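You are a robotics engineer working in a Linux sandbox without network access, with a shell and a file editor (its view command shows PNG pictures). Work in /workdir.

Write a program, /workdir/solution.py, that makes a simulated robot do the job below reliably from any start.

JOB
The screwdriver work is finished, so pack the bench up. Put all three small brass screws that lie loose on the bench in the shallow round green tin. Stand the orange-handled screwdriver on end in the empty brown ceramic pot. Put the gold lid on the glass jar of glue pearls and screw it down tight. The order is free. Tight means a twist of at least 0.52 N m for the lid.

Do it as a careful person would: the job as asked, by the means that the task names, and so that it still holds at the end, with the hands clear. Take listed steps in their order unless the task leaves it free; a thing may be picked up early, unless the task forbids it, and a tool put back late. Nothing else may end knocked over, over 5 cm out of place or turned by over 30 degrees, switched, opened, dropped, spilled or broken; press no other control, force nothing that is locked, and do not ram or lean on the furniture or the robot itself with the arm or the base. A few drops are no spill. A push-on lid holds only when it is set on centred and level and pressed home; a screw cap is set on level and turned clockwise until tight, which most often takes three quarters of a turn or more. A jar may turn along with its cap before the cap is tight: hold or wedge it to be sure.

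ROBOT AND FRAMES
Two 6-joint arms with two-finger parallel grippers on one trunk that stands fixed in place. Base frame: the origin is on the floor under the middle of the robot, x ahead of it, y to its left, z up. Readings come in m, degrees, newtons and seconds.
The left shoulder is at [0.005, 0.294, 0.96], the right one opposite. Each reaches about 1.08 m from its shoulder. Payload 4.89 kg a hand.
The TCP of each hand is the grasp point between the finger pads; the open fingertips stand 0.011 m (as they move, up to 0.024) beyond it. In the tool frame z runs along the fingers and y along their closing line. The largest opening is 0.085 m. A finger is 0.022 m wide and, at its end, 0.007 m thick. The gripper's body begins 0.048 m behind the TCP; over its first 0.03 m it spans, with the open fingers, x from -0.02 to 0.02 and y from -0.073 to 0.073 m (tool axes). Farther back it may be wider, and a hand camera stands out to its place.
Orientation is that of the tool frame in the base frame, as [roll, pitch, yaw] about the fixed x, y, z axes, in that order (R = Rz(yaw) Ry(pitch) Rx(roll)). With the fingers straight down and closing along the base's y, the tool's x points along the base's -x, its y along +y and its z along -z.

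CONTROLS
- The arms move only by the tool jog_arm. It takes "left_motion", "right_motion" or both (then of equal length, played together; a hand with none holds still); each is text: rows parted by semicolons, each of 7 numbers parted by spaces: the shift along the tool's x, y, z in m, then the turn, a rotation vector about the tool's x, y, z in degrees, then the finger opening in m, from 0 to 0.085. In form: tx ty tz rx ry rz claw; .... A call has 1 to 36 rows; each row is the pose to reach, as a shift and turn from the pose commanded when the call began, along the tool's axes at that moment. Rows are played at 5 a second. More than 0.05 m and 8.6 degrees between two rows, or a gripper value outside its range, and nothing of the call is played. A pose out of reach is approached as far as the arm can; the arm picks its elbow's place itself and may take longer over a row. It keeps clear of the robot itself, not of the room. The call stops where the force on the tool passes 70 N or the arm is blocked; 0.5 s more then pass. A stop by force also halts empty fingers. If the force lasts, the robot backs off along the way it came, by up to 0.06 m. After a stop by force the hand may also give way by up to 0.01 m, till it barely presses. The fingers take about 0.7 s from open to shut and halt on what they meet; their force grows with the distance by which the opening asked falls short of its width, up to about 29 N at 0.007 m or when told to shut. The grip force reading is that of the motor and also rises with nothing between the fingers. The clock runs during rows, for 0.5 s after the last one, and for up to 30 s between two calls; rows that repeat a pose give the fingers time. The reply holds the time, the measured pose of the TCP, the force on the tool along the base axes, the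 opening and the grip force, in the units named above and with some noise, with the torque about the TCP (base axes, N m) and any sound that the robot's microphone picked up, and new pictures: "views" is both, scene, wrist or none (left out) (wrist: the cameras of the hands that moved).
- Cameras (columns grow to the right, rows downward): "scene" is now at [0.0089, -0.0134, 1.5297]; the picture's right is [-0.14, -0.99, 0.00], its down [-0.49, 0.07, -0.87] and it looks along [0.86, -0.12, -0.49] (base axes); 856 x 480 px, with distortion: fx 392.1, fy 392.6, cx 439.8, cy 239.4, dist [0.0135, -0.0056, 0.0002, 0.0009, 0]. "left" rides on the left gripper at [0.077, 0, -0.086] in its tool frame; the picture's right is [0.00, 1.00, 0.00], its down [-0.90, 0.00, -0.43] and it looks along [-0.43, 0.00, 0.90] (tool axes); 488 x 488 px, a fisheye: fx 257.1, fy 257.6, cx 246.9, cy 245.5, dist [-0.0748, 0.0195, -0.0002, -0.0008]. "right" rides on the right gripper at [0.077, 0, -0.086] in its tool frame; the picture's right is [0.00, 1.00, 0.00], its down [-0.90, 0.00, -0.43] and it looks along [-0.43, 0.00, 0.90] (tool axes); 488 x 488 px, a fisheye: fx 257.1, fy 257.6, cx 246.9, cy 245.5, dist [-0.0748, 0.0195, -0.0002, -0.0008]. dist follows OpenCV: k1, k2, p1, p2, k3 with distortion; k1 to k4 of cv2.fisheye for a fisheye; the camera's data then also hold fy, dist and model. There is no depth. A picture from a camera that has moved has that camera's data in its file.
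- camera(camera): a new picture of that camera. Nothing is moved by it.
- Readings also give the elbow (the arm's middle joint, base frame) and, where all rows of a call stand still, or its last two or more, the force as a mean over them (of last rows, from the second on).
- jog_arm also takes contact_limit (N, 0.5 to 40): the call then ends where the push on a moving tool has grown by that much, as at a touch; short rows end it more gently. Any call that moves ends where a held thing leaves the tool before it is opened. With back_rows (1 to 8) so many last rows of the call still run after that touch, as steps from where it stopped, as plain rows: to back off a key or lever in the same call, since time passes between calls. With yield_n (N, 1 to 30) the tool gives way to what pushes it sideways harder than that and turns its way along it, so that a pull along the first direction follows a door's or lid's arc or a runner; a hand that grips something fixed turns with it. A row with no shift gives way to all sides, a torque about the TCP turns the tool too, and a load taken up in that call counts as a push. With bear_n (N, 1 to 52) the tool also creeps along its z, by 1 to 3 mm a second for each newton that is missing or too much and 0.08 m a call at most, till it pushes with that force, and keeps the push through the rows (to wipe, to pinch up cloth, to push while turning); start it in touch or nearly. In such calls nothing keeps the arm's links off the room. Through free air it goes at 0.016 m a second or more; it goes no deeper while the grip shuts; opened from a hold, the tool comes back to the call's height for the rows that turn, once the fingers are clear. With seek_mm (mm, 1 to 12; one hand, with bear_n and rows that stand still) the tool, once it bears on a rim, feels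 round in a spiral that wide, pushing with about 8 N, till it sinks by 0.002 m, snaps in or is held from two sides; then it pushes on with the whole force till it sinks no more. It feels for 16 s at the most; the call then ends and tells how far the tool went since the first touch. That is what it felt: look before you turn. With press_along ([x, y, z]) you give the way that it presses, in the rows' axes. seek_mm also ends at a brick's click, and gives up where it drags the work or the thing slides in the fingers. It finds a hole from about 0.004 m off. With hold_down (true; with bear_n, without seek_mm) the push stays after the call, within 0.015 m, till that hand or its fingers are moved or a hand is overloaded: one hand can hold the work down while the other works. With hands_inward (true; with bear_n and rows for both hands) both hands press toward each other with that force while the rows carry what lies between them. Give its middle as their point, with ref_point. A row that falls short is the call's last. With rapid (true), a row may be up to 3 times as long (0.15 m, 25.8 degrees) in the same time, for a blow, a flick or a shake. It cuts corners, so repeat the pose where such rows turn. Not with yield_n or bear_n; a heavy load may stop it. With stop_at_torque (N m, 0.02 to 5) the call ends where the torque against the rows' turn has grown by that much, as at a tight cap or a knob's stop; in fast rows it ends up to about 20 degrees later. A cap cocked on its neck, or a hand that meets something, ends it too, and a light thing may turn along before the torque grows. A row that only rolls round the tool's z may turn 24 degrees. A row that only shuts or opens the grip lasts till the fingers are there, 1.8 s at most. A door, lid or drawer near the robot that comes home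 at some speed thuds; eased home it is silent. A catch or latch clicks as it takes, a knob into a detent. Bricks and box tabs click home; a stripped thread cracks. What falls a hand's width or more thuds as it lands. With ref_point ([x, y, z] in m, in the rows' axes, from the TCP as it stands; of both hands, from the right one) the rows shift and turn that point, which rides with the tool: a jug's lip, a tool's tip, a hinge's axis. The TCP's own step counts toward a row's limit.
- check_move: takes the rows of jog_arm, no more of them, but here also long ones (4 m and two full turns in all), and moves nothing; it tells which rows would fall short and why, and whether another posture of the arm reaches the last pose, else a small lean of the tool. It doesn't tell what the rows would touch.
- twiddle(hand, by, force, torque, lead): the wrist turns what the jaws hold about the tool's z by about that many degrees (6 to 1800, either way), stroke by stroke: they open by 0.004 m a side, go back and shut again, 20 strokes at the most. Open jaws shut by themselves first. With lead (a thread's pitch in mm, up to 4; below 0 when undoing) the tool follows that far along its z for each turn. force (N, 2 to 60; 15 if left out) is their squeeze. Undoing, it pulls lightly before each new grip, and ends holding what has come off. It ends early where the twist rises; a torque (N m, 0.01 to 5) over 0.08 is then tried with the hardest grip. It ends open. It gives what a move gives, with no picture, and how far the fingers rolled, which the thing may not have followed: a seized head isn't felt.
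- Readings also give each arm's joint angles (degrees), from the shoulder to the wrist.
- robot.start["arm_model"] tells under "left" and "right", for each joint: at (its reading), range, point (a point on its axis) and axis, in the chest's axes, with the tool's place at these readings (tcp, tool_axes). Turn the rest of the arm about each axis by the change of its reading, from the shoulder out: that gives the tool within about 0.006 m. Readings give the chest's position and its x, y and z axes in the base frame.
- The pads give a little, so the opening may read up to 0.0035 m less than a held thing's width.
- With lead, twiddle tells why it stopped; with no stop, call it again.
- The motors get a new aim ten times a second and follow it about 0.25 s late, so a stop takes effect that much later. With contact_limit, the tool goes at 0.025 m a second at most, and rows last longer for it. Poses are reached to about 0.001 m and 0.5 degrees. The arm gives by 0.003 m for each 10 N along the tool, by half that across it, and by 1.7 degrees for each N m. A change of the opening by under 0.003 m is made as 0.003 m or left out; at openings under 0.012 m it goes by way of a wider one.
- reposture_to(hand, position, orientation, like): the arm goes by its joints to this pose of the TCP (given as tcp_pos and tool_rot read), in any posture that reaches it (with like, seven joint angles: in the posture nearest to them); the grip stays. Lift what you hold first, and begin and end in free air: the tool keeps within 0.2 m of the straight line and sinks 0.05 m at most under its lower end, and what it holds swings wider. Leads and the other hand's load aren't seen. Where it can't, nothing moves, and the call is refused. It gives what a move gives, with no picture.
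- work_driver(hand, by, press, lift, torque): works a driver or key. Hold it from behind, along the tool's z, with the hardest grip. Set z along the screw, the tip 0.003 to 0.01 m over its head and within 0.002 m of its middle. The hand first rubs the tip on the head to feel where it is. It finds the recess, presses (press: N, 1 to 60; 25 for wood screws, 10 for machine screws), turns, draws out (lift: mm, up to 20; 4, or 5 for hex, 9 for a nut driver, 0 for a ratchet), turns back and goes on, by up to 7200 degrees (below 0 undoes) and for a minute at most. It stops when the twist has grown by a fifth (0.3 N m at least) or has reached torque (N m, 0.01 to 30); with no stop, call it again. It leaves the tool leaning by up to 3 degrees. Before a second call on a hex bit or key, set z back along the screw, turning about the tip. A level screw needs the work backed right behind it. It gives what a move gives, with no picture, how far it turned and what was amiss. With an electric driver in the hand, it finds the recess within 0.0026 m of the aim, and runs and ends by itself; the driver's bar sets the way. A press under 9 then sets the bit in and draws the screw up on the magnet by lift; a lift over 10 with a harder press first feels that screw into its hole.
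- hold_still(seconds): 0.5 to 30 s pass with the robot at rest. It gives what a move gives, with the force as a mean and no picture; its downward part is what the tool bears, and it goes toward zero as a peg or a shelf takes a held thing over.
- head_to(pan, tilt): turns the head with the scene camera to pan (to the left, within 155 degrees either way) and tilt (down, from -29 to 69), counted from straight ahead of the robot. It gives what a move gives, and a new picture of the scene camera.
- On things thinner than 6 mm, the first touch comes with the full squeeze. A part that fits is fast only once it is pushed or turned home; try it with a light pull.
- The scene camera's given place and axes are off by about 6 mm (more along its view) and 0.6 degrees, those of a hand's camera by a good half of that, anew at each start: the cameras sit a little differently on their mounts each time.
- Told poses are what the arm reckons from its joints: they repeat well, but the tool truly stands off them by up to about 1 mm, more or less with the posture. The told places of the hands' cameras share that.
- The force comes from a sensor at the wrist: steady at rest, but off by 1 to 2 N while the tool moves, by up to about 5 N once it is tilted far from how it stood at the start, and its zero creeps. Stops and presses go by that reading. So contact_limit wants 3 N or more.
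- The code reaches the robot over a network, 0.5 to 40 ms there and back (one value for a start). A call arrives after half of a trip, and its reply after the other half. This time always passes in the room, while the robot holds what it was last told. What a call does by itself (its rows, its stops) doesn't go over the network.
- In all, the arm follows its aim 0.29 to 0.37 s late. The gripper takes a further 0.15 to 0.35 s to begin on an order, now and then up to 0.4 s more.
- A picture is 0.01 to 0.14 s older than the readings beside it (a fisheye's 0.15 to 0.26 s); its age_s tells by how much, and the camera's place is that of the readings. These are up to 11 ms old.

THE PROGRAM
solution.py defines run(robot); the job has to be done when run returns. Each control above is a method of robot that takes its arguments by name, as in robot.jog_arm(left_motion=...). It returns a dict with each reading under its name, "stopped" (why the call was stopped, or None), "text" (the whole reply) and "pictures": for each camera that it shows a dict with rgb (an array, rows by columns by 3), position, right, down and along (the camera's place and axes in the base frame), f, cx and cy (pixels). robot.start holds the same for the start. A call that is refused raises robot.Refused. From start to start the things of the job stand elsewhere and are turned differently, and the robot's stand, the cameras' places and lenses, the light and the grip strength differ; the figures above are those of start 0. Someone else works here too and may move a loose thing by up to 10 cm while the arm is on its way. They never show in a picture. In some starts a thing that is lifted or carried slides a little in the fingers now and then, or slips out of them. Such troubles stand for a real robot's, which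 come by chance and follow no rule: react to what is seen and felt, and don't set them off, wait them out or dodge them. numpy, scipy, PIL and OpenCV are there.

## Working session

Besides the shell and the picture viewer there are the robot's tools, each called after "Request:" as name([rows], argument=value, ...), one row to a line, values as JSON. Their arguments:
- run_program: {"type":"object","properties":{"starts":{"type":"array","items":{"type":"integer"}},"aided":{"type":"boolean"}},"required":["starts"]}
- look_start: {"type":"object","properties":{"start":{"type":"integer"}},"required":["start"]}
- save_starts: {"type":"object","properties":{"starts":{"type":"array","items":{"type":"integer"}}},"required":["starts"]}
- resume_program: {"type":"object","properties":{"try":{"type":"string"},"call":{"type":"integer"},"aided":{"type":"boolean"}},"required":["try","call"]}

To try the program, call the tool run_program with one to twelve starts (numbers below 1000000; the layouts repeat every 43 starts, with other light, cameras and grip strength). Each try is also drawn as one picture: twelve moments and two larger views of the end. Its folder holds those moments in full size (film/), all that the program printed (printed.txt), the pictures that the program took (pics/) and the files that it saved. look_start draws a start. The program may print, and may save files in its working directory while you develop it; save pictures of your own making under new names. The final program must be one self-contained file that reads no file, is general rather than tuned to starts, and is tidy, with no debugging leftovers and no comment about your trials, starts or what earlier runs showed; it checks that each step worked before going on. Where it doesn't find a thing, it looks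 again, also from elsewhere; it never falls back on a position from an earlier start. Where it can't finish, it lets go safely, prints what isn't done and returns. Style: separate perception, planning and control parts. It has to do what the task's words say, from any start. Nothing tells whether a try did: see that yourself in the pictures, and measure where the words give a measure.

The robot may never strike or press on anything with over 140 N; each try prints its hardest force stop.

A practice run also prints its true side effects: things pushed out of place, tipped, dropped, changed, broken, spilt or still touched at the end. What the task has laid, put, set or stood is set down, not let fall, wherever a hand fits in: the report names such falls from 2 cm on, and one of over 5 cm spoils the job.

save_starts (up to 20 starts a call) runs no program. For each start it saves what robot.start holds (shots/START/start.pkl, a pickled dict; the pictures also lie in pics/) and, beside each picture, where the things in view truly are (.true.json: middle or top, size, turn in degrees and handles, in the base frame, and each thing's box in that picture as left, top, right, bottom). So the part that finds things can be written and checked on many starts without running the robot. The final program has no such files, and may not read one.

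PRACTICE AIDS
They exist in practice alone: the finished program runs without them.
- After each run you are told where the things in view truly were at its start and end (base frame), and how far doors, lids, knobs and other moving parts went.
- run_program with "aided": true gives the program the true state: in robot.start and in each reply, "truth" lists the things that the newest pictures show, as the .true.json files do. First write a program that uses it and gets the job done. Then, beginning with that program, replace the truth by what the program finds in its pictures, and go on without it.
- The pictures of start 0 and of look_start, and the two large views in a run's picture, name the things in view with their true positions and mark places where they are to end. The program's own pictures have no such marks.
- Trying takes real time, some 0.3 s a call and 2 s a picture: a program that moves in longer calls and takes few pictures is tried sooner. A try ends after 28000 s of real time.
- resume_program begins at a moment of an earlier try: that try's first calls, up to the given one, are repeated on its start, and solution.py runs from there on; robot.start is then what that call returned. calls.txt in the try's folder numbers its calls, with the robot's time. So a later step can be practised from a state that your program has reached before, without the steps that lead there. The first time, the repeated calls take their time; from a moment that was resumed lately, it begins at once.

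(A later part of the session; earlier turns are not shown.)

```bash
cd /workdir && cat src/50_control.py dev/trace.py
```

```text
# ======================================================================================
# Control
# ======================================================================================

ROWS_PER_CALL = 36
EMPTY = 0.002
TOUCH = 4.0
THREAD_PITCH = 3.5
SNUG_TWIST = 0.2
TIGHT_TWIST = 0.72
ENOUGH_TWIST = 0.6


class Rig:
    """The robot and its latest readings."""

    def __init__(self, robot):
        self.robot = robot
        self.readings = dict(robot.start)

    def call(self, control, **arguments):
        try:
            reply = getattr(self.robot, control)(**arguments)
        except self.robot.Refused as refusal:
            raise Trouble(f"{control} was refused: {refusal}") from refusal
        self.readings.update(reply)
        return reply


class Hand:
    """Moves one arm and its gripper, and reads its sensors."""

    def __init__(self, rig, side):
        self.rig, self.side = rig, side
        self.arm = Arm(rig.robot.start, side)
        self.lens = Lens(rig.robot.start["pictures"][side])
        self.opening, self.load = OPEN, None
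        self.slips = []  # the places where a screw left the fingers

    def _reading(self, name):
        return self.rig.readings[f"{self.side}_{name}"]

    @property
    def pose(self):
        axes = Rotation.from_euler("xyz", self._reading("tool_rot"), degrees=True).as_matrix()
        return make_pose(self._reading("tcp_pos"), axes)

    @property
    def joints(self):
        return np.array(self._reading("joint angles"))[TURNING_JOINTS]

    @property
    def wrist(self):
        return 1 if self.joints[4] > 0 else -1

    @property
    def width(self):
        return self._reading("width")

    @property
    def holding(self):
        """Whether something keeps the fingers from closing as far as they were told."""
        return self.width > self.opening + EMPTY

    @property
    def force(self):
        return np.array(self._reading("contact_force"))

    @property
    def twist(self):
        """The torque on the tool about the vertical."""
        return self._reading("torque")[2]

    def look(self):
        return View(self.rig.call("camera", camera=self.side)["pictures"][self.side], self.lens, self.width)

    def _jog(self, poses, **options):
        local = np.linalg.inv(self.pose) @ poses
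        rows = np.column_stack([local[:, :3, 3],
                                Rotation.from_matrix(local[:, :3, :3]).as_rotvec(degrees=True),
                                np.full(len(poses), self.opening)])
        text = ";".join(" ".join(f"{value:.5f}" for value in row) for row in rows)
        stopped = self.rig.call("jog_arm", **{f"{self.side}_motion": text}, **options)["stopped"] or ""
        if self.load:
            kind = self.load.thing.kind
            slid = kind is not SCREW and self.width < self.load.width - 0.003
            if "left the tool" in stopped or slid or not self.holding:
                self.slips += [self.pose[:3, 3]] * (kind is SCREW)
                self.let_go(lower_first=self.holding)
                raise Trouble(f"the {kind.name} slipped in the fingers")
        if stopped and "asked" not in stopped:
            raise Trouble(f"the {self.side} arm was stopped: {stopped}")
        return bool(stopped)

    def follow(self, poses, **options):
        """Plays the poses and comes to rest; True if a touch or twist that was asked for ended it."""
        poses = np.concatenate([poses, poses[-1:]])
        for part in np.array_split(poses, math.ceil(len(poses) / ROWS_PER_CALL)):
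            if self._jog(part, **options):
                return True
        length, angle = pose_gap(self.pose, poses[-1])
        if length > 0.015 or angle > 5.0:
            raise Trouble(f"the {self.side} arm fell short by {length:.3f} m, {angle:.0f} degrees")
        return False

    def move(self, pose, step=0.015):
        self.follow(straight(self.pose, pose, step))

    def settle(self, pose):
        """Takes out what a long move has left over."""
        for _ in range(2):
            length, angle = pose_gap(self.pose, pose)
            if length > 0.0012 or angle > 0.8:
                self.move(pose)

    def feel(self, pose):
        """Goes straight toward the pose, slowly at the end; True if it touched something on the way."""
        poses = straight(self.pose, pose, 0.0015)
        early, late = poses[:-12], poses[-12:]
        return self.follow(np.concatenate([early[2::3], late]), contact_limit=TOUCH)

    def press(self, force):
        """Keeps pushing along the fingers until the hand is moved again."""
        self._jog(np.array([self.pose] * 8), bear_n=force, hold_down=True)

    def sense(self):
        """The force and the torque on the tool, as means over a few readings at rest."""
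        readings = []
        for _ in range(4):
            self.rig.call("hold_still", seconds=0.5)
            readings.append([self.force, self._reading("torque")])
        return np.mean(readings, axis=0)

    def set_opening(self, opening):
        self.opening = opening
        self._jog(np.array([self.pose] * 3))

    def grip(self, width, name):
        """Shuts the fingers on something that should have this width."""
        self.set_opening(SHUT)
        if abs(self.width - width) > 0.005:
            raise Trouble(f"the fingers shut to {self.width:.4f} m, which is not the {name}")

    def pinch(self):
        """Shuts the fingers by steps, so that a screw swings round between them or is held gently by its ends."""
        before = self.force
        for opening in (*np.arange(self.opening - 0.006, 0.012, -0.006), SHUT):
            self.set_opening(opening)
            if apart(self.force, before) > TOUCH:
                raise Trouble("a finger catches on something beside the screw")
            if self.holding and (opening == SHUT or self._reading("grip_force") > 8.0):
                return
        raise Trouble("the fingers shut without the screw")

    def let_go(self, lower_first=False):
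        """Opens just enough to free the load, if need be after lowering it to a touch, and draws back."""
        load, self.load = self.load, None
        if lower_first:
            self.feel(shifted(self.pose, -0.2 * UP))
        self.set_opening(load.release_opening)
        self.move(backed(self.pose, HOVER), 0.008)

    def reposture(self, joints):
        pose = self.arm.poses(joints)
        like = np.zeros(7)
        like[TURNING_JOINTS] = joints
        angles = Rotation.from_matrix(pose[:3, :3]).as_euler("xyz", degrees=True)
        self.rig.call("reposture_to", hand=self.side, position=pose[:3, 3].tolist(),
                      orientation=angles.tolist(), like=like.tolist())
        if np.abs(self.joints - joints).max() > 10.0:
            raise Trouble(f"the {self.side} arm did not take up its posture")

    def spin(self, sweep):
        """Turns clockwise under a light push; True if a rising twist ended it."""
        poses = np.array([rolled(self.pose, angle) for angle in np.arange(3.0, sweep + 1.0, 3.0)])
        return self._jog(poses, bear_n=5.0, stop_at_torque=SNUG_TWIST)

    def unscrew(self, most):
        """Undoes the cap in the fingers; True if it has come off and is held."""
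        reply = self.rig.call("twiddle", hand=self.side, by=-most, force=40, torque=1.2, lead=-THREAD_PITCH)
        return "come off" in (reply["stopped"] or "")

    def wrench(self, sweep, step=2.0):
        """Turns clockwise in small steps until it is tight or the twist grows no more; returns the twist."""
        zero, twists = self.twist, [0.0]
        while len(twists) * step <= sweep and twists[-1] < TIGHT_TWIST:
            self._jog(np.array([rolled(self.pose, step)] * 3))
            twists.append(self.twist - zero)
            if len(twists) > 6 and max(twists[-5:]) < max(twists[:-5]) + 0.02:
                break
        return max(twists)


# ---- development tracing (not part of the final program)
import pickle, time, functools, traceback
_LOG = []; _TRUTH = {}; _T0 = time.process_time()
_NAMES = {'green tin': 'tin', 'brush jar': 'pot', 'jar of glue pearls': 'jar', 'lid': 'lid', 'cross screwdriver': 'screwdriver', 'spare capstan': 'screw'}
_file = open('trace.txt', 'w')
def _say(*a):
    print(*a, file=_file, flush=True)
def _desc(T):
    y, l, r = Rotation.from_matrix(T[:3, :3]).as_euler('xyz', degrees=True)[::-1]
    return '(%.4f %.4f %.4f h%d l%d r%d)' % (T[0, 3], T[1, 3], T[2, 3] - 0.935, round(wrap(y - 180)), round(l), round(wrap(180 - r)))
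_N = [0]; _JOB = []; _RIG = []
_call = Rig.call
def _traced_call(self, control, **k):
    _N[0] += 1; _RIG[:] = [self]
    r = _call(self, control, **k)
    side = k.get('hand') or k.get('camera') or ('left' if 'left_motion' in k else 'right')
    extra = ' '.join(l for l in r['text'].split('\n') if ': [' not in l and not l.startswith(('time', 'left_', 'right_', 'taken')))[:150]
    if control == 'camera':
        _LOG.append((_N[0], side, r, dict(self.readings, pictures=None)))
        _TRUTH.clear()
        for t in r.get('truth', []):
            if t['name'] in _NAMES: _TRUTH.setdefault(_NAMES[t['name']], []).append(t)
        _say('   ', _N[0], 'camera', side, 'pic', len(_LOG) - 1)
        for h in _JOB[0].worker.hands:
            if h.load and h.side == side:
                _LOG[-1][3]['load'] = (h.load.thing.kind.name, h.load.local)
                F = h.pose @ h.load.local; k_ = h.load.thing.kind
                mid = transform(F, [[0, 0, k_.axis_height if isinstance(k_, Long) else k_.height / 2]])[0]
                for t in sorted(_TRUTH.get(k_.name, []), key=lambda t: np.linalg.norm(t['centre'] - mid))[:1]:
                    _say('  LOAD', k_.name, 'pic', len(_LOG) - 1, 'true-expected in tool mm', (h.pose[:3, :3].T @ (t['centre'] - mid) * 1e3).round(), 'tilt', t['tilt'])
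    elif control != 'hold_still':
        R = self.readings
        T = make_pose(R[side + '_tcp_pos'], Rotation.from_euler('xyz', R[side + '_tool_rot'], degrees=True).as_matrix())
        _say('   ', _N[0], '%.0fs' % R['time'], side[0], control[:3], len(k.get(side + '_motion', '').split(';')), ''.join(x[0] for x in k if x not in (side + '_motion',)), _desc(T), 'w%.4f' % R[side + '_width'], R[side + '_contact_force'], 'g%.0f' % R[side + '_grip_force'], 'Tz', R[side + '_torque'][2], extra)
    return r
Rig.call = _traced_call
def _err(thing):
    c = _TRUTH.get(thing.kind.name)
    txt = '%s (%.4f %.4f h%d) fit %.2f' % (thing.kind.name, *thing.place[:2], thing.heading, thing.fit)
    if not c: return txt
    t = min(c, key=lambda t: apart(t['centre'], thing.place))
    return txt + ' err (%.0f %.0f) z%.3f yaw%+.0f tilt%d' % (*((thing.place[:2] - t['centre'][:2]) * 1e3), t['centre'][2] - 0.935, wrap(thing.heading - t['yaw']), t['tilt'])
def _wrap(cls, name, after=None):
    f = getattr(cls, name)
    @functools.wraps(f)
    def g(*a, **k):
        _say(name, *[x.kind.name for x in a if isinstance(x, Thing)], 'cpu %.0f' % (time.process_time() - _T0))
        try:
            r = f(*a, **k)
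        except Trouble as e:
            _say('!!', name, e, {n: [(t['centre'], t['tilt']) for t in v] for n, v in _TRUTH.items()} if name == 'relocate' else ''); raise
        except Exception as e:
            if not getattr(e, 'told', 0): print(traceback.format_exc()); e.told = 1
            raise
        if after: _say('  ->', after(r, *a))
        return r
    setattr(cls, name, g)
_wrap(Bench, 'relocate', lambda r, s, t, *a: _err(t))
_wrap(Bench, 'review')
_wrap(Bench, 'find_things', lambda r, s, *a: 'level %.4f edge %.3f\n     ' % (s.level, s.edge) + '\n     '.join(map(_err, s.things)))
_wrap(Planner, 'transfer', lambda r, *a: r and '%s %s o%.3f cost %.1f' % (r[0].side, _desc(r[1].pose), r[1].opening, r[1].cost))
_wrap(Planner, 'capping', lambda r, *a: r and '%s %s t%d/%d cost %.1f' % (r.holder.side, _desc(r.hold), r.heading, r.sweep, r.cost))
_wrap(Hand, 'wrench', lambda r, *a: r)
for _n in ('pick', 'place', 'inspect', 'take_hold', 'screw_down', 'survey', 'put_back'): _wrap(Worker, _n)
_wrap(Hand, 'sense', lambda r, *a: r.round(2).tolist())
_orange = orange_area
def orange_area(p, r, v):
    x = _orange(p, r, v)
    _say('  ORANGE %s %.0f %.2f' % ('butt' if r < 0.02 else 'collar', x[0] * 1e6, x[1]))
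    return x
for _n in ('pack_screws', 'seal_jar', 'stand_driver'): _wrap(Job, _n)
_screws_in = screws_in
def screws_in(tin, view):
    r = _screws_in(tin, view); _say('  TIN count', r[0], 'area %.0f' % (len(r[1]) * 5 * 0.25), 'pic', len(_LOG) - 1); return r
def run(robot):
    job = Job(robot); _JOB.append(job)
    try:
        job.run()
    except Exception:
        print(traceback.format_exc())
    finally:
        pickle.dump(dict(log=_LOG, mounts={h.side: h.lens.mount for h in job.worker.hands}, level=job.bench.level, edge=job.bench.edge, relief=job.bench.relief), open('log.pkl', 'wb'))
        print('calls', _N[0], 'time', _RIG[0].readings['time'], 'cpu %.0f' % (time.process_time() - _T0))
```

```bash
cd /workdir && cat src/00_head.py src/24_bench.py src/15_shapes.py
```

```text
"""Packs up the bench: screws into the tin, screwdriver into the pot, lid tight on the glue jar.

The file has five parts: geometry, perception (pictures to a model of the bench), planning (that
model to reachable, collision-free poses), control (poses to robot calls) and the job itself.
Lengths are in metres, angles in degrees, positions in the robot's base frame.
"""
import contextlib
import copy
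import itertools
import math
from collections import defaultdict
from dataclasses import dataclass, replace

import cv2
import numpy as np
from scipy import ndimage, optimize
from scipy.spatial.transform import Rotation



@dataclass(eq=False)
class Thing:
    """One thing of the job. Its frame lies under its middle, x along its axis (toward a tip or head)."""
    kind: object
    frame: np.ndarray
    fit: float = 1.0

    @property
    def place(self):
        return self.frame[:3, 3]

    @property
    def heading(self):
        return heading_of(self.frame[:3, 0])

    @property
    def doubtful(self):
        """Stains and glints can pass for a screw with a poor fit."""
        return self.kind is SCREW and self.fit < 0.5

    def distance(self, points):
        return self.kind.distance(transform(np.linalg.inv(self.frame), points))


def sweep_heights(views, grid, level, tallest=0.1, step=0.003):
    """For each cell, the height at which the views' edges fall together; 0 where none do."""
    heights, points, plans = np.arange(0.0, tallest, step), grid.points(level), []
    for view in views:
        tones, seen = view.sample(points)
        detail = blur(tones[..., LIGHT], 0.001 / grid.cell) - blur(tones[..., LIGHT], 0.004 / grid.cell)
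        detail /= np.sqrt(blur(detail ** 2, 0.005 / grid.cell) + 0.04 ** 2)
        weight = np.sqrt(view.trust(points)) * shrink(seen, 3)
        plans.append(np.dstack([detail * weight, weight]).astype(np.float32))
    agreement = []
    for height in heights:
        layers = []
        for view, plan in zip(views, plans):
            eye = view.pose[:3, 3]
            scale = 1 - height / (eye[2] - level)
            toward_eye = np.column_stack([scale * np.eye(2), grid.index(eye)[::-1] * (1 - scale)])
            layers.append(cv2.warpAffine(plan, toward_eye, grid.shape[::-1]))
        pairs = blur(np.sum(layers, axis=0) ** 2 - np.sum(np.square(layers), axis=0), 0.006 / grid.cell)
        agreement.append(pairs[..., 0] / (pairs[..., 1] + 0.02))
    return np.where(np.max(agreement, axis=0) > 0.22, heights[np.argmax(agreement, axis=0)], 0.0)


def smooth_relief(heights, raised, cell):
    """Drops crumbs, fills gaps, and gives each raised cell the median height of those around it."""
    raised = ndimage.binary_opening(raised, np.ones((3, 3)))
    window, median = round(0.04 / cell), np.zeros(heights.shape)
    count = ndimage.uniform_filter(raised.astype(float), window)
    for height in np.unique(heights[raised]):
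        as_high = ndimage.uniform_filter((raised & (heights >= height)).astype(float), window)
        median[as_high > 0.5 * count + 1e-6] = height
    filled = ndimage.binary_fill_holes(ndimage.binary_closing(raised, np.ones((window // 3,) * 2)))
    pieces, _ = ndimage.label(filled)
    return median * filled * (np.bincount(pieces.ravel())[pieces] * cell ** 2 > 0.0006)


class Bench:
    """What is known of the bench: its top, the fixed clutter on it and the things of the job."""

    AREA = Grid.between((0.52, -0.72), (1.14, 0.56), 0.002)

    def __init__(self):
        self.level, self.edge = ROUGH_BENCH_HEIGHT, self.AREA.corner[0]
        self.relief = np.zeros(self.AREA.shape)
        self.things, self.standing = [], []

    def all_of(self, kind):
        return [thing for thing in self.things if thing.kind.name == kind.name]

    def clearance(self, points, but=()):
        """Distance from the points to the nearest thing of the job."""
        distances = [thing.distance(points) for thing in self.things if thing not in but and not thing.doubtful]
        return np.min(distances + [np.ones(points.shape[:-1])], axis=0)

    def covered(self, points, margin):
        """Which points of the top lie under or within `margin` of a thing other than a screw."""
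        covered = np.zeros(points.shape[:-1], bool)
        for thing in self.things:
            if isinstance(thing.kind, Round):
                covered |= np.linalg.norm((points - thing.place)[..., :2], axis=-1) < thing.kind.radius + margin
            elif thing.kind is DRIVER:
                covered |= thing.distance(points + DRIVER.axis_height * UP) < margin
        return covered

    def relief_at(self, points):
        return ndimage.map_coordinates(self.relief, np.moveaxis(self.AREA.index(points), -1, 0), order=0)

    def pitfalls(self, points, drop, load):
        """How bad it would be for the load to fall this far at the points.

        It may stray off the edge, the more so from a height, or land among clutter or in a vessel.
        """
        harm = 4.0 * drop + 3.0 * ramp((self.edge - points[..., 0]) / (0.03 + 0.7 * drop), -1.0, 0.0)
        harm += 0.5 * (self.relief_at(points) > 0)
        for thing in self.things:
            if isinstance(thing.kind, Round) and thing is not load:
                aside = np.linalg.norm((points - thing.place)[..., :2], axis=-1) - thing.kind.radius
                harm += 3.0 * ramp(-aside, -0.04, -0.01) * (drop > max(thing.kind.height, 0.05))
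        return harm

    def calibrate(self, views):
        self.level = calibrate(views, self.AREA.with_cell(0.001), self.level)

    def map_clutter(self, views):
        points, cell = self.AREA.points(self.level), self.AREA.cell
        clutter, glare = merge(views, self.AREA, self.level, [clutter_cue, glare_cue]).values()
        in_view = np.any([view.sample(points)[1] for view in views], axis=0)
        self.edge = points[np.argmax(np.median(np.where(in_view, clutter, 1.0), axis=1) < 0.3), 0, 0]
        heights = sweep_heights(views, self.AREA, self.level)
        raised = (heights > 0.005) & (blur(clutter + glare, 0.006 / cell) > 0.22) & (points[..., 0] > self.edge + 0.03)
        self.relief = smooth_relief(heights, raised & ~self.covered(points, 0.015), cell)

    def sight(self, views, kind, near=None, within=0.0):
        """The things of this kind that the views show, anywhere or within a distance of a point."""
        small = kind.name == SCREW.name
        if near is None:
            area = self.AREA.with_cell(0.001) if small else self.AREA
        else:
            area = Grid.around(near, within + (DRIVER.length / 2 if kind is DRIVER else 0.06), 0.001)
        points = area.points(self.level)
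        allowed = np.ones(area.shape, bool)
        if small:
            allowed = (points[..., 0] > self.edge + 0.002) & ~self.covered(points, 0.004)
            outlines = [thing.place + thing.kind.outline() for thing in self.things if isinstance(thing.kind, Round)]
            views = [view.without(outlines) for view in views]
        if kind is STANDING_SCREW:
            allowed &= points[..., 0] > self.edge + 0.012
            allowed &= np.linalg.norm((points - near)[..., :2], axis=-1) < within
        found = []
        for frame, fit in itertools.islice(kind.sightings(views, area, self.level, allowed), 10 if small else 1):
            on_top = not small or self.relief_at(frame[None, :3, 3])[0] < 0.015
            if fit > kind.least_fit and on_top and (near is None or apart(frame[:3, 3], near) < within):
                found.append(Thing(kind, frame, fit))
        return sorted(found, key=lambda thing: -thing.fit)

    def find_things(self, views, lifted, slips):
        """Models the bench anew.

        What has been `lifted` may be in its place by now; near the `slips`, a screw may have landed on its head.
        """
        jar_before, self.things = self.all_of(JAR), []
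        tin, pot, jar, lid, driver = (self.sight(views, kind) for kind in (TIN, POT, JAR, LID, DRIVER))
        if lifted[LID.name]:
            shut = jar_before and self.sight(views, SHUT_JAR, jar_before[0].place, MOVED_BY_AT_MOST)
            shut = shut or self.sight(views, SHUT_JAR)
            if shut and all(shut[0].fit > rival.fit for rival in jar + lid):
                jar, lid = shut, []
        if pot and lifted[DRIVER.name] and collar_shows(pot[0], views):
            pot[0].kind, driver = FULL_POT, []
        self.things = tin + pot + jar + lid + driver
        self.map_clutter(views)
        screws = self.sight(views, SCREW)[:5]
        self.things += screws
        suspects = slips if all(screw.doubtful for screw in screws) else []
        self.standing = [screw for place in suspects for screw in self.sight(views, STANDING_SCREW, place, 0.1)]

    def review(self, view):
        """Makes sure that the view shows none of the tall things in a new place."""
        for thing in self.all_of(POT) + self.all_of(JAR):
            for found in self.sight([view], thing.kind, thing.place, MOVED_BY_AT_MOST):
                if found.fit > 0.45 and apart(found.place, thing.place) > 0.025:
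                    thing.frame = found.frame
                    raise Trouble(f"the {thing.kind.name} has been moved")

    def relocate(self, thing, view):
        """Corrects a thing's place from a close view."""
        found = self.sight([view], thing.kind, thing.place, 0.03 if thing.kind is SCREW else 0.018)
        if not found or found[0].fit < 0.33:
            raise OutOfSight(f"the {thing.kind.name} does not show where it was expected")
        thing.frame, thing.fit = found[0].frame, found[0].fit


def screws_in(tin, view):
    """How many screws lie in the tin, and points that cover them."""
    grid = Grid.around(tin.place, TIN.radius, 0.0005)
    points = grid.points(tin.place[2] + TIN_FLOOR + SCREW.axis_height)
    tones, seen = view.sample(points)
    eye = view.pose[:3, 3]
    at_rim = points + (eye - points) * (tin.place[2] + TIN.height - points[..., 2:]) / (eye[2] - points[..., 2:])
    inside = np.maximum(*(np.linalg.norm((p - tin.place)[..., :2], axis=-1) for p in (points, at_rim))) < 0.04
    brass = seen & inside & (blur(green_cue(tones, grid.cell), 1.5) < 0.5)
    pieces, _ = ndimage.label(ndimage.binary_closing(brass, np.ones((5, 5))))
    shares = np.bincount(pieces.ravel()) * grid.cell ** 2 / SCREW_AREA
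    shares[0] = 0.0
    return sum(max(1, round(share)) for share in shares if share > 0.3), points[shares[pieces] > 0.3][::5]


def orange_area(point, radius, view):
    """How much bright orange the view shows around a point, and what share of that spot is in sight."""
    toward = unit(view.pose[:3, 3] - point)
    across = unit(np.cross(toward, [0.01, 0.0, 1.0]))
    a, b = np.mgrid[-radius:radius:0.001, -radius:radius:0.001][..., None]
    tones, seen = view.sample(point + a * across + b * np.cross(toward, across))
    return np.sum(ramp(tones[..., ORANGE], 0.22, 0.32) * seen) * 0.001 ** 2, seen.mean()


def collar_shows(pot, views):
    """Whether the screwdriver's orange collar shows in the pot's mouth."""
    mouth = pot.place + (POT.height + 0.013) * UP
    areas, in_sight = np.transpose([orange_area(mouth, 0.03, view) for view in views])
    distances = np.array([np.linalg.norm(view.pose[:3, 3] - mouth) for view in views])
    return np.average(areas, weights=(in_sight / distances) ** 4 + 1e-9) > 0.00019


def butt_shows(frame, view):
    """Whether the orange butt of a screwdriver with this frame shows in the view."""
    return orange_area(transform(frame, [[-0.093, 0.0, DRIVER.axis_height]])[0], 0.014, view)[0] > 0.00012


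OPEN, SHUT = 0.085, 0.0
CAMERA_PLACE = np.array([0.077, 0.0, -0.086])
CAMERA_AXES = np.column_stack([LEFT, unit([-0.90, 0.0, -0.43]), unit([-0.43, 0.0, 0.90])])
IMAGE_CIRCLE = 264


def fingertip(opening):
    """How far the fingertips stand beyond the TCP; they advance as the fingers close."""
    return float(np.interp(opening, [0.015, 0.03, 0.045, 0.058, 0.07, 0.085],
                           [0.0242, 0.0234, 0.0215, 0.0191, 0.0157, 0.0107]))


def finger_balls(opening):
    """The two pads and their backing, as balls in the tool frame."""
    tip, half = fingertip(opening), opening / 2
    parts = []
    for side in (-1, 1):
        pad, back = side * (half + 0.0035), side * (half + 0.007)
        for x in (-0.0075, 0.0, 0.0075):
            parts.append(balls_along([x, pad, tip - 0.0035], [x, pad, tip - 0.012], 0.0037, 2))
        for x in (-0.0045, 0.0045):
            parts.append(balls_along([x, back, tip - 0.012], [x, back, tip - 0.034], 0.007, 4))
    return np.vstack(parts)


def hand_balls(opening):
    """Linkages, body and camera, as balls in the tool frame."""
    tip, half = fingertip(opening), opening / 2
    parts = [balls_along([0, 0, -0.11], [0, 0, -0.20], 0.042, 5),
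             balls_along([0.035, 0, -0.105], [0.06, 0, -0.10], 0.013, 2),
             [[0, 0, -0.08, 0.031], [-0.032, 0, -0.095, 0.02], [0.081, 0, -0.096, 0.023]]]
    for side in (-1, 1):
        parts.append([[0, side * 0.02, -0.066, 0.019], [0, side * 0.022, -0.09, 0.023]])
        for x in (-0.007, 0.007):
            parts.append(balls_along([x, side * (half + 0.02), tip - 0.05],
                                     [x, side * (0.054 + 0.1 * half), -0.074 - 0.3 * half], 0.012, 4))
            parts.append(balls_along([x, side * (half + 0.008), tip - 0.046],
                                     [x, side * 0.02, -0.06], 0.011, 3))
    return np.vstack(parts)
```

```bash
cd /workdir && ls runs | grep ^03 ; ls runs/038_start38 runs/038_start38/film; cat runs/038_start38/printed.txt; cat runs/038_start34/printed.txt; cat dev/fault.py | head -60; cat dev/brief.py; cat /tmp/r0.py
```

```text
030_start26
030_start45
030_start47
030_start49
030_start52
030_start55
030_start57
030_start60
030_start63
030_start69
030_start71
030_start72
031_start43
031_start44
031_start48
031_start50
031_start51
031_start53
031_start54
031_start59
031_start61
031_start64
031_start66
031_start67
035_start112
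035_start138
035_start139
035_start142
035_start145
035_start147
035_start150
035_start151
035_start50
035_start59
035_start66
035_start91
036_start20
037_start20
038_start30
038_start31
038_start32
038_start33
038_start34
038_start35
038_start36
038_start37
038_start38
038_start39
038_start40
038_start41
runs/038_start38:
calls.txt
film
film.png
pics
printed.txt
solution.py

runs/038_start38/film:
00_0s.png
01_39s.png
02_108s.png
03_164s.png
04_243s.png
05_372s.png
06_470s.png
07_709s.png
08_1005s.png
09_1252s.png
10_1466s.png
11_1665s.png
Trouble: the screw slipped in the fingers.
Trouble: the screw slipped in the fingers.
Trouble: the screw does not show where it was expected.
Trouble: no further screw was found lying on the bench.
The lid is tight at 0.74 N m.
Done: the lid tight on the jar, and the jar in its place.
Done: the screwdriver on end in the pot.
Trouble: the fingers met something on their way to the screw.
Trouble: there is no clear way for the right arm.
Trouble: the fingers met something on their way to the screw.
Trouble: no further screw was found lying on the bench.
Not done: all three screws in the tin.
Trouble: the screw does not show where it was expected.
Trouble: the screw slipped in the fingers.
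Trouble: a finger catches on something beside the screw.
Trouble: a finger catches on something beside the screw.
Trouble: the fingers met something on their way to the jar.
The lid is tight at 0.72 N m.
Done: the lid tight on the jar, and the jar in its place.
Done: the screwdriver on end in the pot.
Trouble: there is no clear way for the right arm.
Trouble: there is no clear way for the right arm.
Trouble: there is no clear way for the right arm.
Trouble: there is no clear way for the right arm.
Not done: all three screws in the tin.

# ---- experiment: self-made faults, to exercise the recoveries
_FAULTS = {(0.898, -0.501): ['takeoff'], (0.744, -0.464): ['shifted'], (0.764, -0.442): ['seat', 'jarlower'],
           (0.792, -0.357): ['dropdriver', 'stand'], (0.828, -0.293): ['hold', 'missed'], (0.872, -0.534): ['droplid', 'loose']}
_armed = []
def _fire(name):
    if name in _armed:
        _armed.remove(name); print('FAULT', name, 'at call', _N[0]); _say('!! FAULT', name, name); return True
_screw_down = Worker.screw_down
def _sd(self, *a):
    global LEAST_TURN, ENOUGH_TWIST
    LEAST_TURN = 400.0 if _fire('takeoff') else 150.0
    ENOUGH_TWIST = 0.6
    if _fire('loose'):
        w = Hand.wrench; Hand.wrench = lambda *a: 0.1
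        try: return _screw_down(self, *a)
        finally: Hand.wrench = w
    return _screw_down(self, *a)
Worker.screw_down = _sd
_butt = butt_shows; _nb = [0]
def butt_shows(*a):
    r = _butt(*a)
    if r and _fire('shifted'): return False
    if not r and _fire('missed'): return True
    return r
_seat = Worker.seat_lid
def _sl(hand, pose):
    if _fire('seat'):
        hand.move(shifted(pose, 0.015 * UP)); raise Trouble('forced')
    _seat(hand, pose)
Worker.seat_lid = staticmethod(_sl)
_lower = Worker.lower
def _lw(hand, *a):
    if hand.load.thing.kind is SHUT_JAR and _fire('jarlower'): raise Trouble('forced')
    _lower(hand, *a)
Worker.lower = staticmethod(_lw)
_take = Worker.take_hold
def _th(self, *a):
    _take(self, *a)
    if _fire('hold'): raise Trouble('forced')
Worker.take_hold = _th
_go = Worker.go
def _g(self, hand, pose, but=()):
    k = hand.load and hand.load.thing.kind
    if (k is DRIVER and _fire('dropdriver')) or (k is LID and _fire('droplid')):
        way = self.planner.route(hand, pose, but); hand.follow(way[:max(1, 2 * len(way) // 3)])
        hand.let_go(); raise Trouble('forced drop')
    if k is SCREW and _fire('stand'):
        # stand the screw on its head beside where it lay
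        load = hand.load; s = load.thing
        frames = np.array([make_pose(s.place + 0.0145 * UP - turn(UP, h) @ turn(LEFT, 90.0) @ [0, 0, 0.004], turn(UP, h) @ turn(LEFT, 90.0)) for h in range(0, 360, 10)])
        poses = frames @ np.linalg.inv(load.local)
        c = self.planner.strain(hand, [shifted(poses, 0.01 * UP)], 0.02, but=(s,))
        print('stand costs', c.min())
    _go(self, hand, pose, but)
Worker.go = _g
_run = run
def run(robot):
    tin = [t['centre'] for t in robot.start['truth'] if t['name'] == 'green tin']
    for p, f in _FAULTS.items():
import sys,glob,re
for d in sorted(glob.glob(f'/workdir/runs/{sys.argv[1]}*'),key=lambda d:int(d.split('start')[-1])):
    print('==',d.split('/')[-1]); last=''; out=[]; pic=''; call=''
    for l in open(d+'/trace.txt'):
        l=l.rstrip()
        m=re.match(r'    (\d+) ',l)
        if m: call=m.group(1)
        if 'camera' in l: pic=l.split()[-1]
        if l.startswith('!!'):
            msg=l.split(' ',2)[2]
            if not last.startswith('!!') : out.append(f'\n  !! call {call} pic {pic}: '+msg[:330]+'\n  ')
        elif l.startswith('  LOAD'):
            v=[abs(float(x)) for x in re.search(r'\[(.*)\]',l).group(1).split()]
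            if max(v)>(6 if 'driver' in l else 2.5) or ('driver' not in l and 'screw' not in l and int(l.split()[-1])>1): out.append(l.strip().replace('true-expected in tool mm','')+';')
        elif l.startswith('  TIN'): out.append('tin%s/%s;'%(l.split()[2],l.split()[4]))
        elif l.startswith('  ->') and last.startswith('transfer') and 'cost' in l:
            if float(l.split()[-1])>1.5: out.append('%s %s c%s;'%(last.split()[1][-6:],' '.join(l.split()[5:8]).rstrip(')'),l.split()[-1]))
        elif l.startswith('  ->') and last.startswith('relocate'):
            m=re.search(r'fit ([\d.]+)(?: err \((\S+) (\S+)\))?',l); e=max(abs(float(m.group(2))),abs(float(m.group(3)))) if m.group(2) else 0
            if e>(6 if 'driver' in l else 3) or float(m.group(1))<0.55: out.append('%s p%s fit%s e%d;'%(l.split()[1],pic,m.group(1),e))
        elif l.startswith('  ->') and re.fullmatch(r'  -> [\d.]+',l): out.append('twist %.2f;'%float(l.split()[-1]))
        elif l.startswith('  ORANGE'): out.append('%s%s;'%(l.split()[1][0],l.split()[2]))
        elif ' bh (' in l: out.append('seat%s;'%l.split()[8][2:])
        elif l.startswith('pick jar'): out.append('move jar;')
        last=l
    g=[int(x) for x in re.findall(r' g(\d+) Tz',open(d+'/trace.txt').read())]
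    print('  '+' '.join(out),'grip',max(g,default=0))
exec(open('/workdir/dev/lib.py').read())
import json,os
def pic(run,k):
    f=glob.glob(f'/workdir/runs/{run}/pics/{k:03d}_[lr]*.json')[0]; p=json.load(open(f)); p['rgb']=cv2.imread(f[:-4]+'png')[...,::-1].copy(); return p,f.split('_')[-1][:-5]
def numbers(run): return sorted({int(os.path.basename(f)[:3]) for f in glob.glob(f'/workdir/runs/{run}/pics/*.json')})[1:]
def toolpose(p):
    C=make_pose(p['position'],np.column_stack([p['right'],p['down'],p['along']])); T=C@np.linalg.inv(make_pose(CAMERA_PLACE,CAMERA_AXES))
    T[:3,:3]=Rotation.from_matrix(T[:3,:3]).as_matrix(); return T
def views(run,first,L,n=12,opening=OPEN):
    N=numbers(run); out=[]
    for k in N[N.index(first):][:n]:
        p,s=pic(run,k); v=View(p,L.setdefault(s,Lens(p)),opening); v.rgb=p['rgb']; out.append(v)
    return out
def scene(run,first,lifted=()):
    f=f'/tmp/scene_{run}_{first}.pkl'; B=Bench(); L={}; KS=dict(TIN=TIN,POT=POT,JAR=JAR,LID=LID,SHUT_JAR=SHUT_JAR,FULL_POT=FULL_POT,DRIVER=DRIVER,SCREW=SCREW)
    V=views(run,numbers(run)[0],L)
    if os.path.exists(f):
        m,B.level,B.edge,B.relief,th=pickle.load(open(f,'rb'))
        for s in L: L[s].mount=m[s]
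        B.things=[Thing(KS[k],F,fit) for k,F,fit in th]
    else:
        B.calibrate(V); B.find_things(views(run,first,L),defaultdict(list,{k:[0] for k in lifted}),[])
        pickle.dump(({s:L[s].mount for s in L},B.level,B.edge,B.relief,[([k for k in KS if KS[k] is t.kind][0],t.frame,t.fit) for t in B.things]),open(f,'wb'))
    H=[FakeHand('left'),FakeHand('right')]
    return B,H,Planner(B,H),L
def put(hand,run,k): hand.joints=hand.arm.solve(toolpose(pic(run,k)[0]))
def tell(B): print(round(B.edge,3),[(t.kind.name,*t.place[:2].round(3).tolist(),round(t.heading),round(t.fit,2)) for t in B.things])
```

View /workdir/runs/038_start38/film.png

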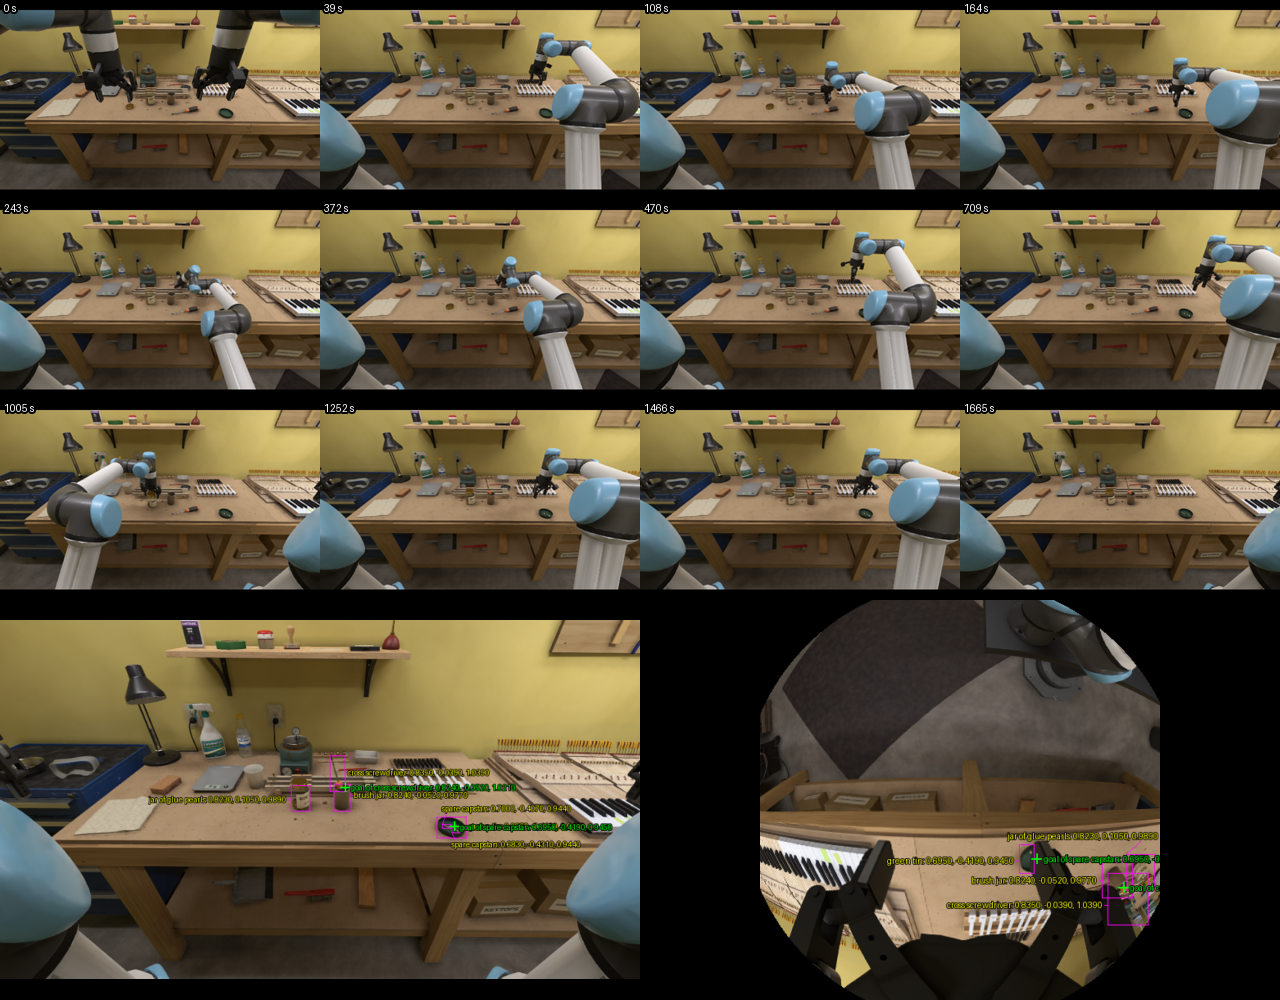

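View /workdir/runs/038_start34/film.png

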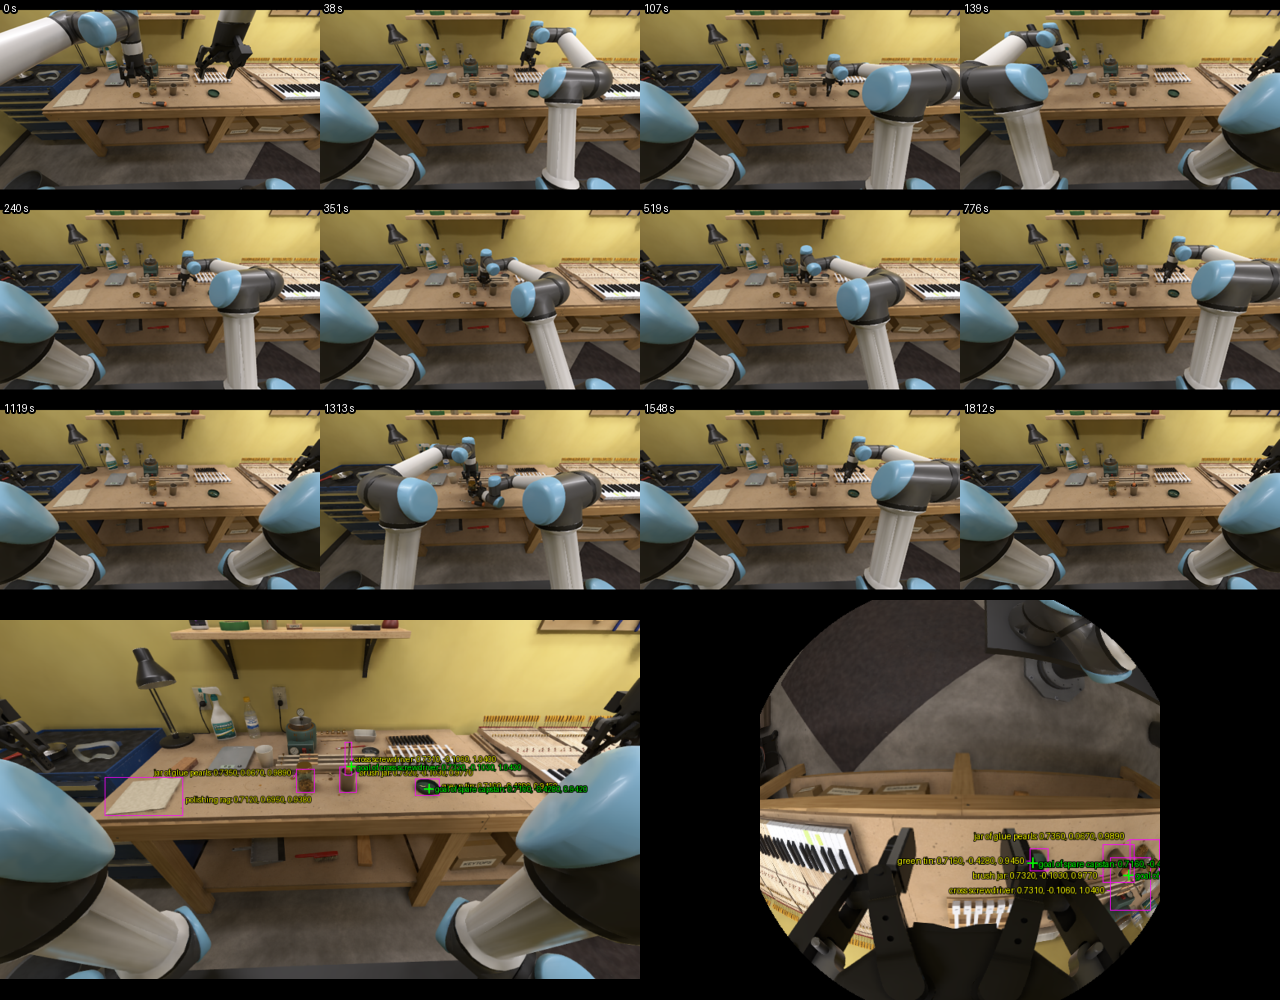

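```bash
cd /workdir && head -c 5000 runs/038_start38/calls.txt; echo; wc runs/038_start38/calls.txt runs/038_start34/calls.txt
```

```text
1 5.1 s jog_arm
2 9.4 s jog_arm
3 9.5 s camera
4 12.6 s jog_arm
5 12.6 s camera
6 15.2 s jog_arm
7 15.2 s camera
8 19.9 s jog_arm
9 20.0 s camera
10 22.4 s jog_arm
11 22.4 s camera
12 26.4 s jog_arm
13 26.4 s camera
14 31.6 s jog_arm
15 35.3 s jog_arm
16 35.3 s camera
17 39.3 s jog_arm
18 39.3 s camera
19 44.7 s jog_arm
20 44.7 s camera
21 48.8 s jog_arm
22 48.8 s camera
23 51.4 s jog_arm
24 51.4 s camera
25 55.4 s jog_arm
26 55.5 s camera
27 60.4 s jog_arm
28 94.5 s jog_arm
29 94.6 s camera
30 99.6 s jog_arm
31 99.6 s camera
32 103.0 s jog_arm
33 108.3 s jog_arm
34 109.4 s jog_arm
35 110.8 s jog_arm
36 112.5 s jog_arm
37 114.2 s jog_arm
38 115.6 s jog_arm
39 120.2 s jog_arm
40 120.2 s camera
41 122.8 s jog_arm
42 125.9 s jog_arm
43 127.8 s jog_arm
44 130.2 s jog_arm
45 134.0 s jog_arm
46 134.0 s camera
47 140.8 s jog_arm
48 140.8 s camera
49 144.6 s jog_arm
50 149.8 s jog_arm
51 150.9 s jog_arm
52 152.3 s jog_arm
53 154.0 s jog_arm
54 155.8 s jog_arm
55 157.3 s jog_arm
56 163.8 s jog_arm
57 163.8 s camera
58 166.5 s jog_arm
59 169.5 s jog_arm
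60 171.2 s jog_arm
61 173.7 s jog_arm
62 177.1 s jog_arm
63 177.2 s camera
64 188.8 s jog_arm
65 193.2 s jog_arm
66 193.3 s camera
67 201.1 s jog_arm
68 203.8 s jog_arm
69 205.1 s jog_arm
70 206.7 s jog_arm
71 215.6 s jog_arm
72 215.6 s camera
73 225.2 s jog_arm
74 230.4 s jog_arm
75 231.5 s jog_arm
76 233.2 s jog_arm
77 234.8 s jog_arm
78 236.5 s jog_arm
79 238.2 s jog_arm
80 239.8 s jog_arm
81 241.5 s jog_arm
82 243.3 s jog_arm
83 244.4 s jog_arm
84 246.1 s jog_arm
85 248.5 s jog_arm
86 254.8 s jog_arm
87 259.2 s jog_arm
88 259.2 s camera
89 262.2 s jog_arm
90 262.3 s camera
91 265.1 s jog_arm
92 265.1 s camera
93 270.1 s jog_arm
94 270.1 s camera
95 272.6 s jog_arm
96 272.6 s camera
97 276.8 s jog_arm
98 276.9 s camera
99 282.1 s jog_arm
100 287.0 s jog_arm
101 287.1 s camera
102 291.1 s jog_arm
103 291.1 s camera
104 296.7 s jog_arm
105 296.7 s camera
106 301.3 s jog_arm
107 301.3 s camera
108 304.5 s jog_arm
109 304.5 s camera
110 308.7 s jog_arm
111 308.7 s camera
112 313.9 s jog_arm
113 347.9 s jog_arm
114 348.0 s camera
115 356.4 s jog_arm
116 356.4 s camera
117 371.6 s jog_arm
118 371.6 s camera
119 380.5 s jog_arm
120 380.5 s camera
121 395.2 s jog_arm
122 400.5 s jog_arm
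123 401.6 s jog_arm
124 403.2 s jog_arm
125 404.9 s jog_arm
126 406.4 s jog_arm
127 408.8 s jog_arm
128 410.4 s jog_arm
129 412.9 s jog_arm
130 418.6 s jog_arm
131 423.3 s jog_arm
132 423.3 s camera
133 426.7 s jog_arm
134 426.7 s camera
135 430.2 s jog_arm
136 430.3 s camera
137 436.4 s jog_arm
138 436.4 s camera
139 439.1 s jog_arm
140 439.1 s camera
141 443.8 s jog_arm
142 443.8 s camera
143 449.3 s jog_arm
144 455.1 s jog_arm
145 455.1 s camera
146 459.5 s jog_arm
147 459.5 s camera
148 465.4 s jog_arm
149 465.5 s camera
150 469.8 s jog_arm
151 469.9 s camera
152 472.9 s jog_arm
153 472.9 s camera
154 477.2 s jog_arm
155 477.2 s camera
156 482.0 s jog_arm
157 516.1 s jog_arm
158 516.1 s camera
159 527.9 s jog_arm
160 527.9 s camera
161 535.6 s jog_arm
162 539.2 s jog_arm
163 540.5 s jog_arm
164 542.1 s jog_arm
165 555.2 s jog_arm
166 555.3 s camera
167 563.2 s jog_arm
168 563.3 s camera
169 566.9 s jog_arm
170 566.9 s camera
171 571.6 s jog_arm
172 571.6 s camera
173 580.1 s jog_arm
174 584.5 s jog_arm
175 584.5 s camera
176 587.4 s jog_arm
177 587.5 s camera
178 590.4 s jog_arm
179 590.4 s camera
180 595.4 s jog_arm
181 595.4 s camera
182 598.0 s jog_arm
183 598.1 s camera
184 602.3 s jog_arm
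185 602.4 s camera
186 607.4 s jog_arm
187 611.2 s jog_arm
188 611.2 s camera
189 615.5 s jog_arm
190 615.5 s camera
191 621.1 s jog_arm
192 621.1 s camera
193 625.5 s jog_arm
194 625.6 s camera
195 628.5 s jog_arm
196 628.5 s camera
197 633.0 s jog_arm
198 633.0 s camera
199 637.9 s jog_arm
200 672.0 s jog_arm
201 672.1 s camera
202 676.7 s jog_arm
203 681.2 s jog_arm
204 681.2 s camera
205 684.6 s jog_arm
206 684.6 s camera
207 687.2 s jog_arm
208 687.2 s camera
209 692.1 s jog_arm
210 692.2 s camera
211 695.0 s jog_arm
212 695.0 s camera
213 699.3 s jog_arm
214 699.3 s camera
215 704.4 s jog_arm
216 708.5 s jog_arm
217 708.6 s camera
218 713.1 s jog_arm
219 713.2 s camera
220 719.5 s jog_arm
221 719.6 s camera
222 724.5 s jog_arm
223 724.5 s camera
224 727.6 s jog_arm
225 727.6 s camera
226 733.1 s jog_arm
227 733.2 s camera
228 738.1 s jog_arm
229 773.4 s jog_arm
230 773.5 s camera
231 779.3 s jog_arm
232 785.2 s jog_arm
233 785.2 s camera
234 787.4 s jog_arm
235 792.4 s jog_arm
236 793.5 s jog_arm
237 795.8 s jog_arm
238 797.3 s jog_arm
239 799.0 s jog_arm
240 801.2 s jog_arm
241 803.2 s jog_arm
242 805.7 s jog_arm
243 808.7 s jog_arm
244 808.7 s camera
245 811.1 s jog_arm
246 816.2 s jog_arm
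247 818.7 s jog_arm
248 820.2 s jog_arm
249 826.4 s jog_arm
250 826.4 s camera
251 829.0 s jog_arm
252 830.0 s jog_arm
253 831.0 s hold_still
254 832.1 s hold_still
255 833.1 s hold_still
256 834.1 s hold_still
257 835.4 s jog_arm
258 837.7 s jog_arm
259 838.7 s hold_still
260 839.7 s hold_still
261 840.
  531  2124 10609 runs/038_start38/calls.txt
  514  2056 10275 runs/038_start34/calls.txt
 1045  4180 20884 total
```

```bash
cd /workdir && cat dev/lib.py; ls dev/benches | head -80; ls dev/data | head; cat /tmp/r5.py | head -40
```

```text
import glob,pickle,sys,time
src=''.join(open(f).read() for f in sorted(glob.glob('/workdir/src/*.py')))
if 'class Trouble' not in src: src='class Trouble(Exception): pass\n'+src
open('/tmp/sol_all.py','w').write(src)
exec(compile(src,'/tmp/sol_all.py','exec'))
STARTS=sorted(int(f.split('/')[-1][:-4]) for f in glob.glob('/workdir/dev/data/*.pkl'))
def load(i):
    d=pickle.load(open(f'/workdir/dev/data/{i}.pkl','rb')); L={}; V=[]
    V.append(None)
    for s,p,T in d['views'][1:]:
        L.setdefault(s,Lens(p)); v=View(p,L[s],OPEN); v.side=s; v.rgb=p['rgb']; V.append(v)
    tr={}
    for t in d['truth']: tr.setdefault(t['name'],[]).append(t)
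    return V[0],V[1:],tr,d['off']
def topdown(a):
    return np.ascontiguousarray(a[::-1,::-1])
def save(img,name='/workdir/dev/v.png'):
    cv2.imwrite(name,np.clip(img,0,255).astype('u1')[...,::-1] if img.ndim==3 else np.clip(img,0,255).astype('u1'))
def loadc(i):
    sc,V,tr,off=load(i); z,a,b=pickle.load(open('/workdir/dev/mounts.pkl','rb'))[i]
    V[0].lens.mount=a; V[-1].lens.mount=b
    return sc,V,tr,off,z
class FakeHand:
    def __init__(s,side):
        s.side=side; s.arm=Arm(pickle.load(open('/workdir/shots/0/start.pkl','rb')),side); s.joints=PARKED.copy(); s.opening=s.width=OPEN; s.load=None; s.wrist=1
    @property
    def pose(s): return s.arm.poses(s.joints)
KINDS={'green tin':TIN,'brush jar':POT,'jar of glue pearls':JAR,'lid':LID,'cross screwdriver':DRIVER,'spare capstan':SCREW}
LAYOUTS=[i for i in STARTS if i<100]
def world(i):
    B=Bench(); B.level,B.edge,B.relief=pickle.load(open(f'/workdir/dev/benches/{i}.pkl','rb'))
    for t in pickle.load(open(f'/workdir/dev/data/{i}.pkl','rb'))['truth']:
        if t['name'] in KINDS: B.things.append(Thing(KINDS[t['name']],level_pose(at_height(t['centre'],B.level),t['yaw'])))
    H=[FakeHand('left'),FakeHand('right')]
    return B,H,Planner(B,H)
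def describe(T):
    y,l,r=Rotation.from_matrix(T[:3,:3]).as_euler('xyz',degrees=True)[::-1]
    return 'h%d l%d r%d'%(wrap(y-180),round(l),round(wrap(180-r)))
0.pkl
1.pkl
10.pkl
11.pkl
12.pkl
14.pkl
15.pkl
16.pkl
17.pkl
18.pkl
2.pkl
20.pkl
21.pkl
22.pkl
23.pkl
25.pkl
27.pkl
28.pkl
29.pkl
3.pkl
4.pkl
5.pkl
7.pkl
8.pkl
0.pkl
1.pkl
10.pkl
100.pkl
101.pkl
102.pkl
104.pkl
105.pkl
11.pkl
115.pkl
exec(open('/tmp/r3.py').read().split("if __name__")[0])
for run,first in (('038_start37',358),('038_start34',378)):
    B,H,P,L=scene(run,first,('lid',)); tell(B); jar=B.all_of(JAR)[0]; c=P.capping(jar); print(c.holder.side,describe(c.hold),c.hold[:3,3].round(3),c.heading,c.cost)
    for d in (0.09,0.06,0.045,0.03,0.015,0):
        j=c.holder.arm.solve(backed(c.hold,d),-1)[None]; C,r,mt=P.body(c.holder,j,OPEN)
        print('  ',d,'bench %.0f clutter %.0f'%((C[0,:,2]-B.level-r).min()*1e3,(P._clutter_distance(C)[0]-r).min()*1e3),{t.kind.name:round(float((t.distance(C)[0]-r).min())*1e3) for t in B.things if t.kind is not SCREW},'own %.0f'%(c.holder.arm.own_room(j,OPEN)[0]*1e3),j.round())
```

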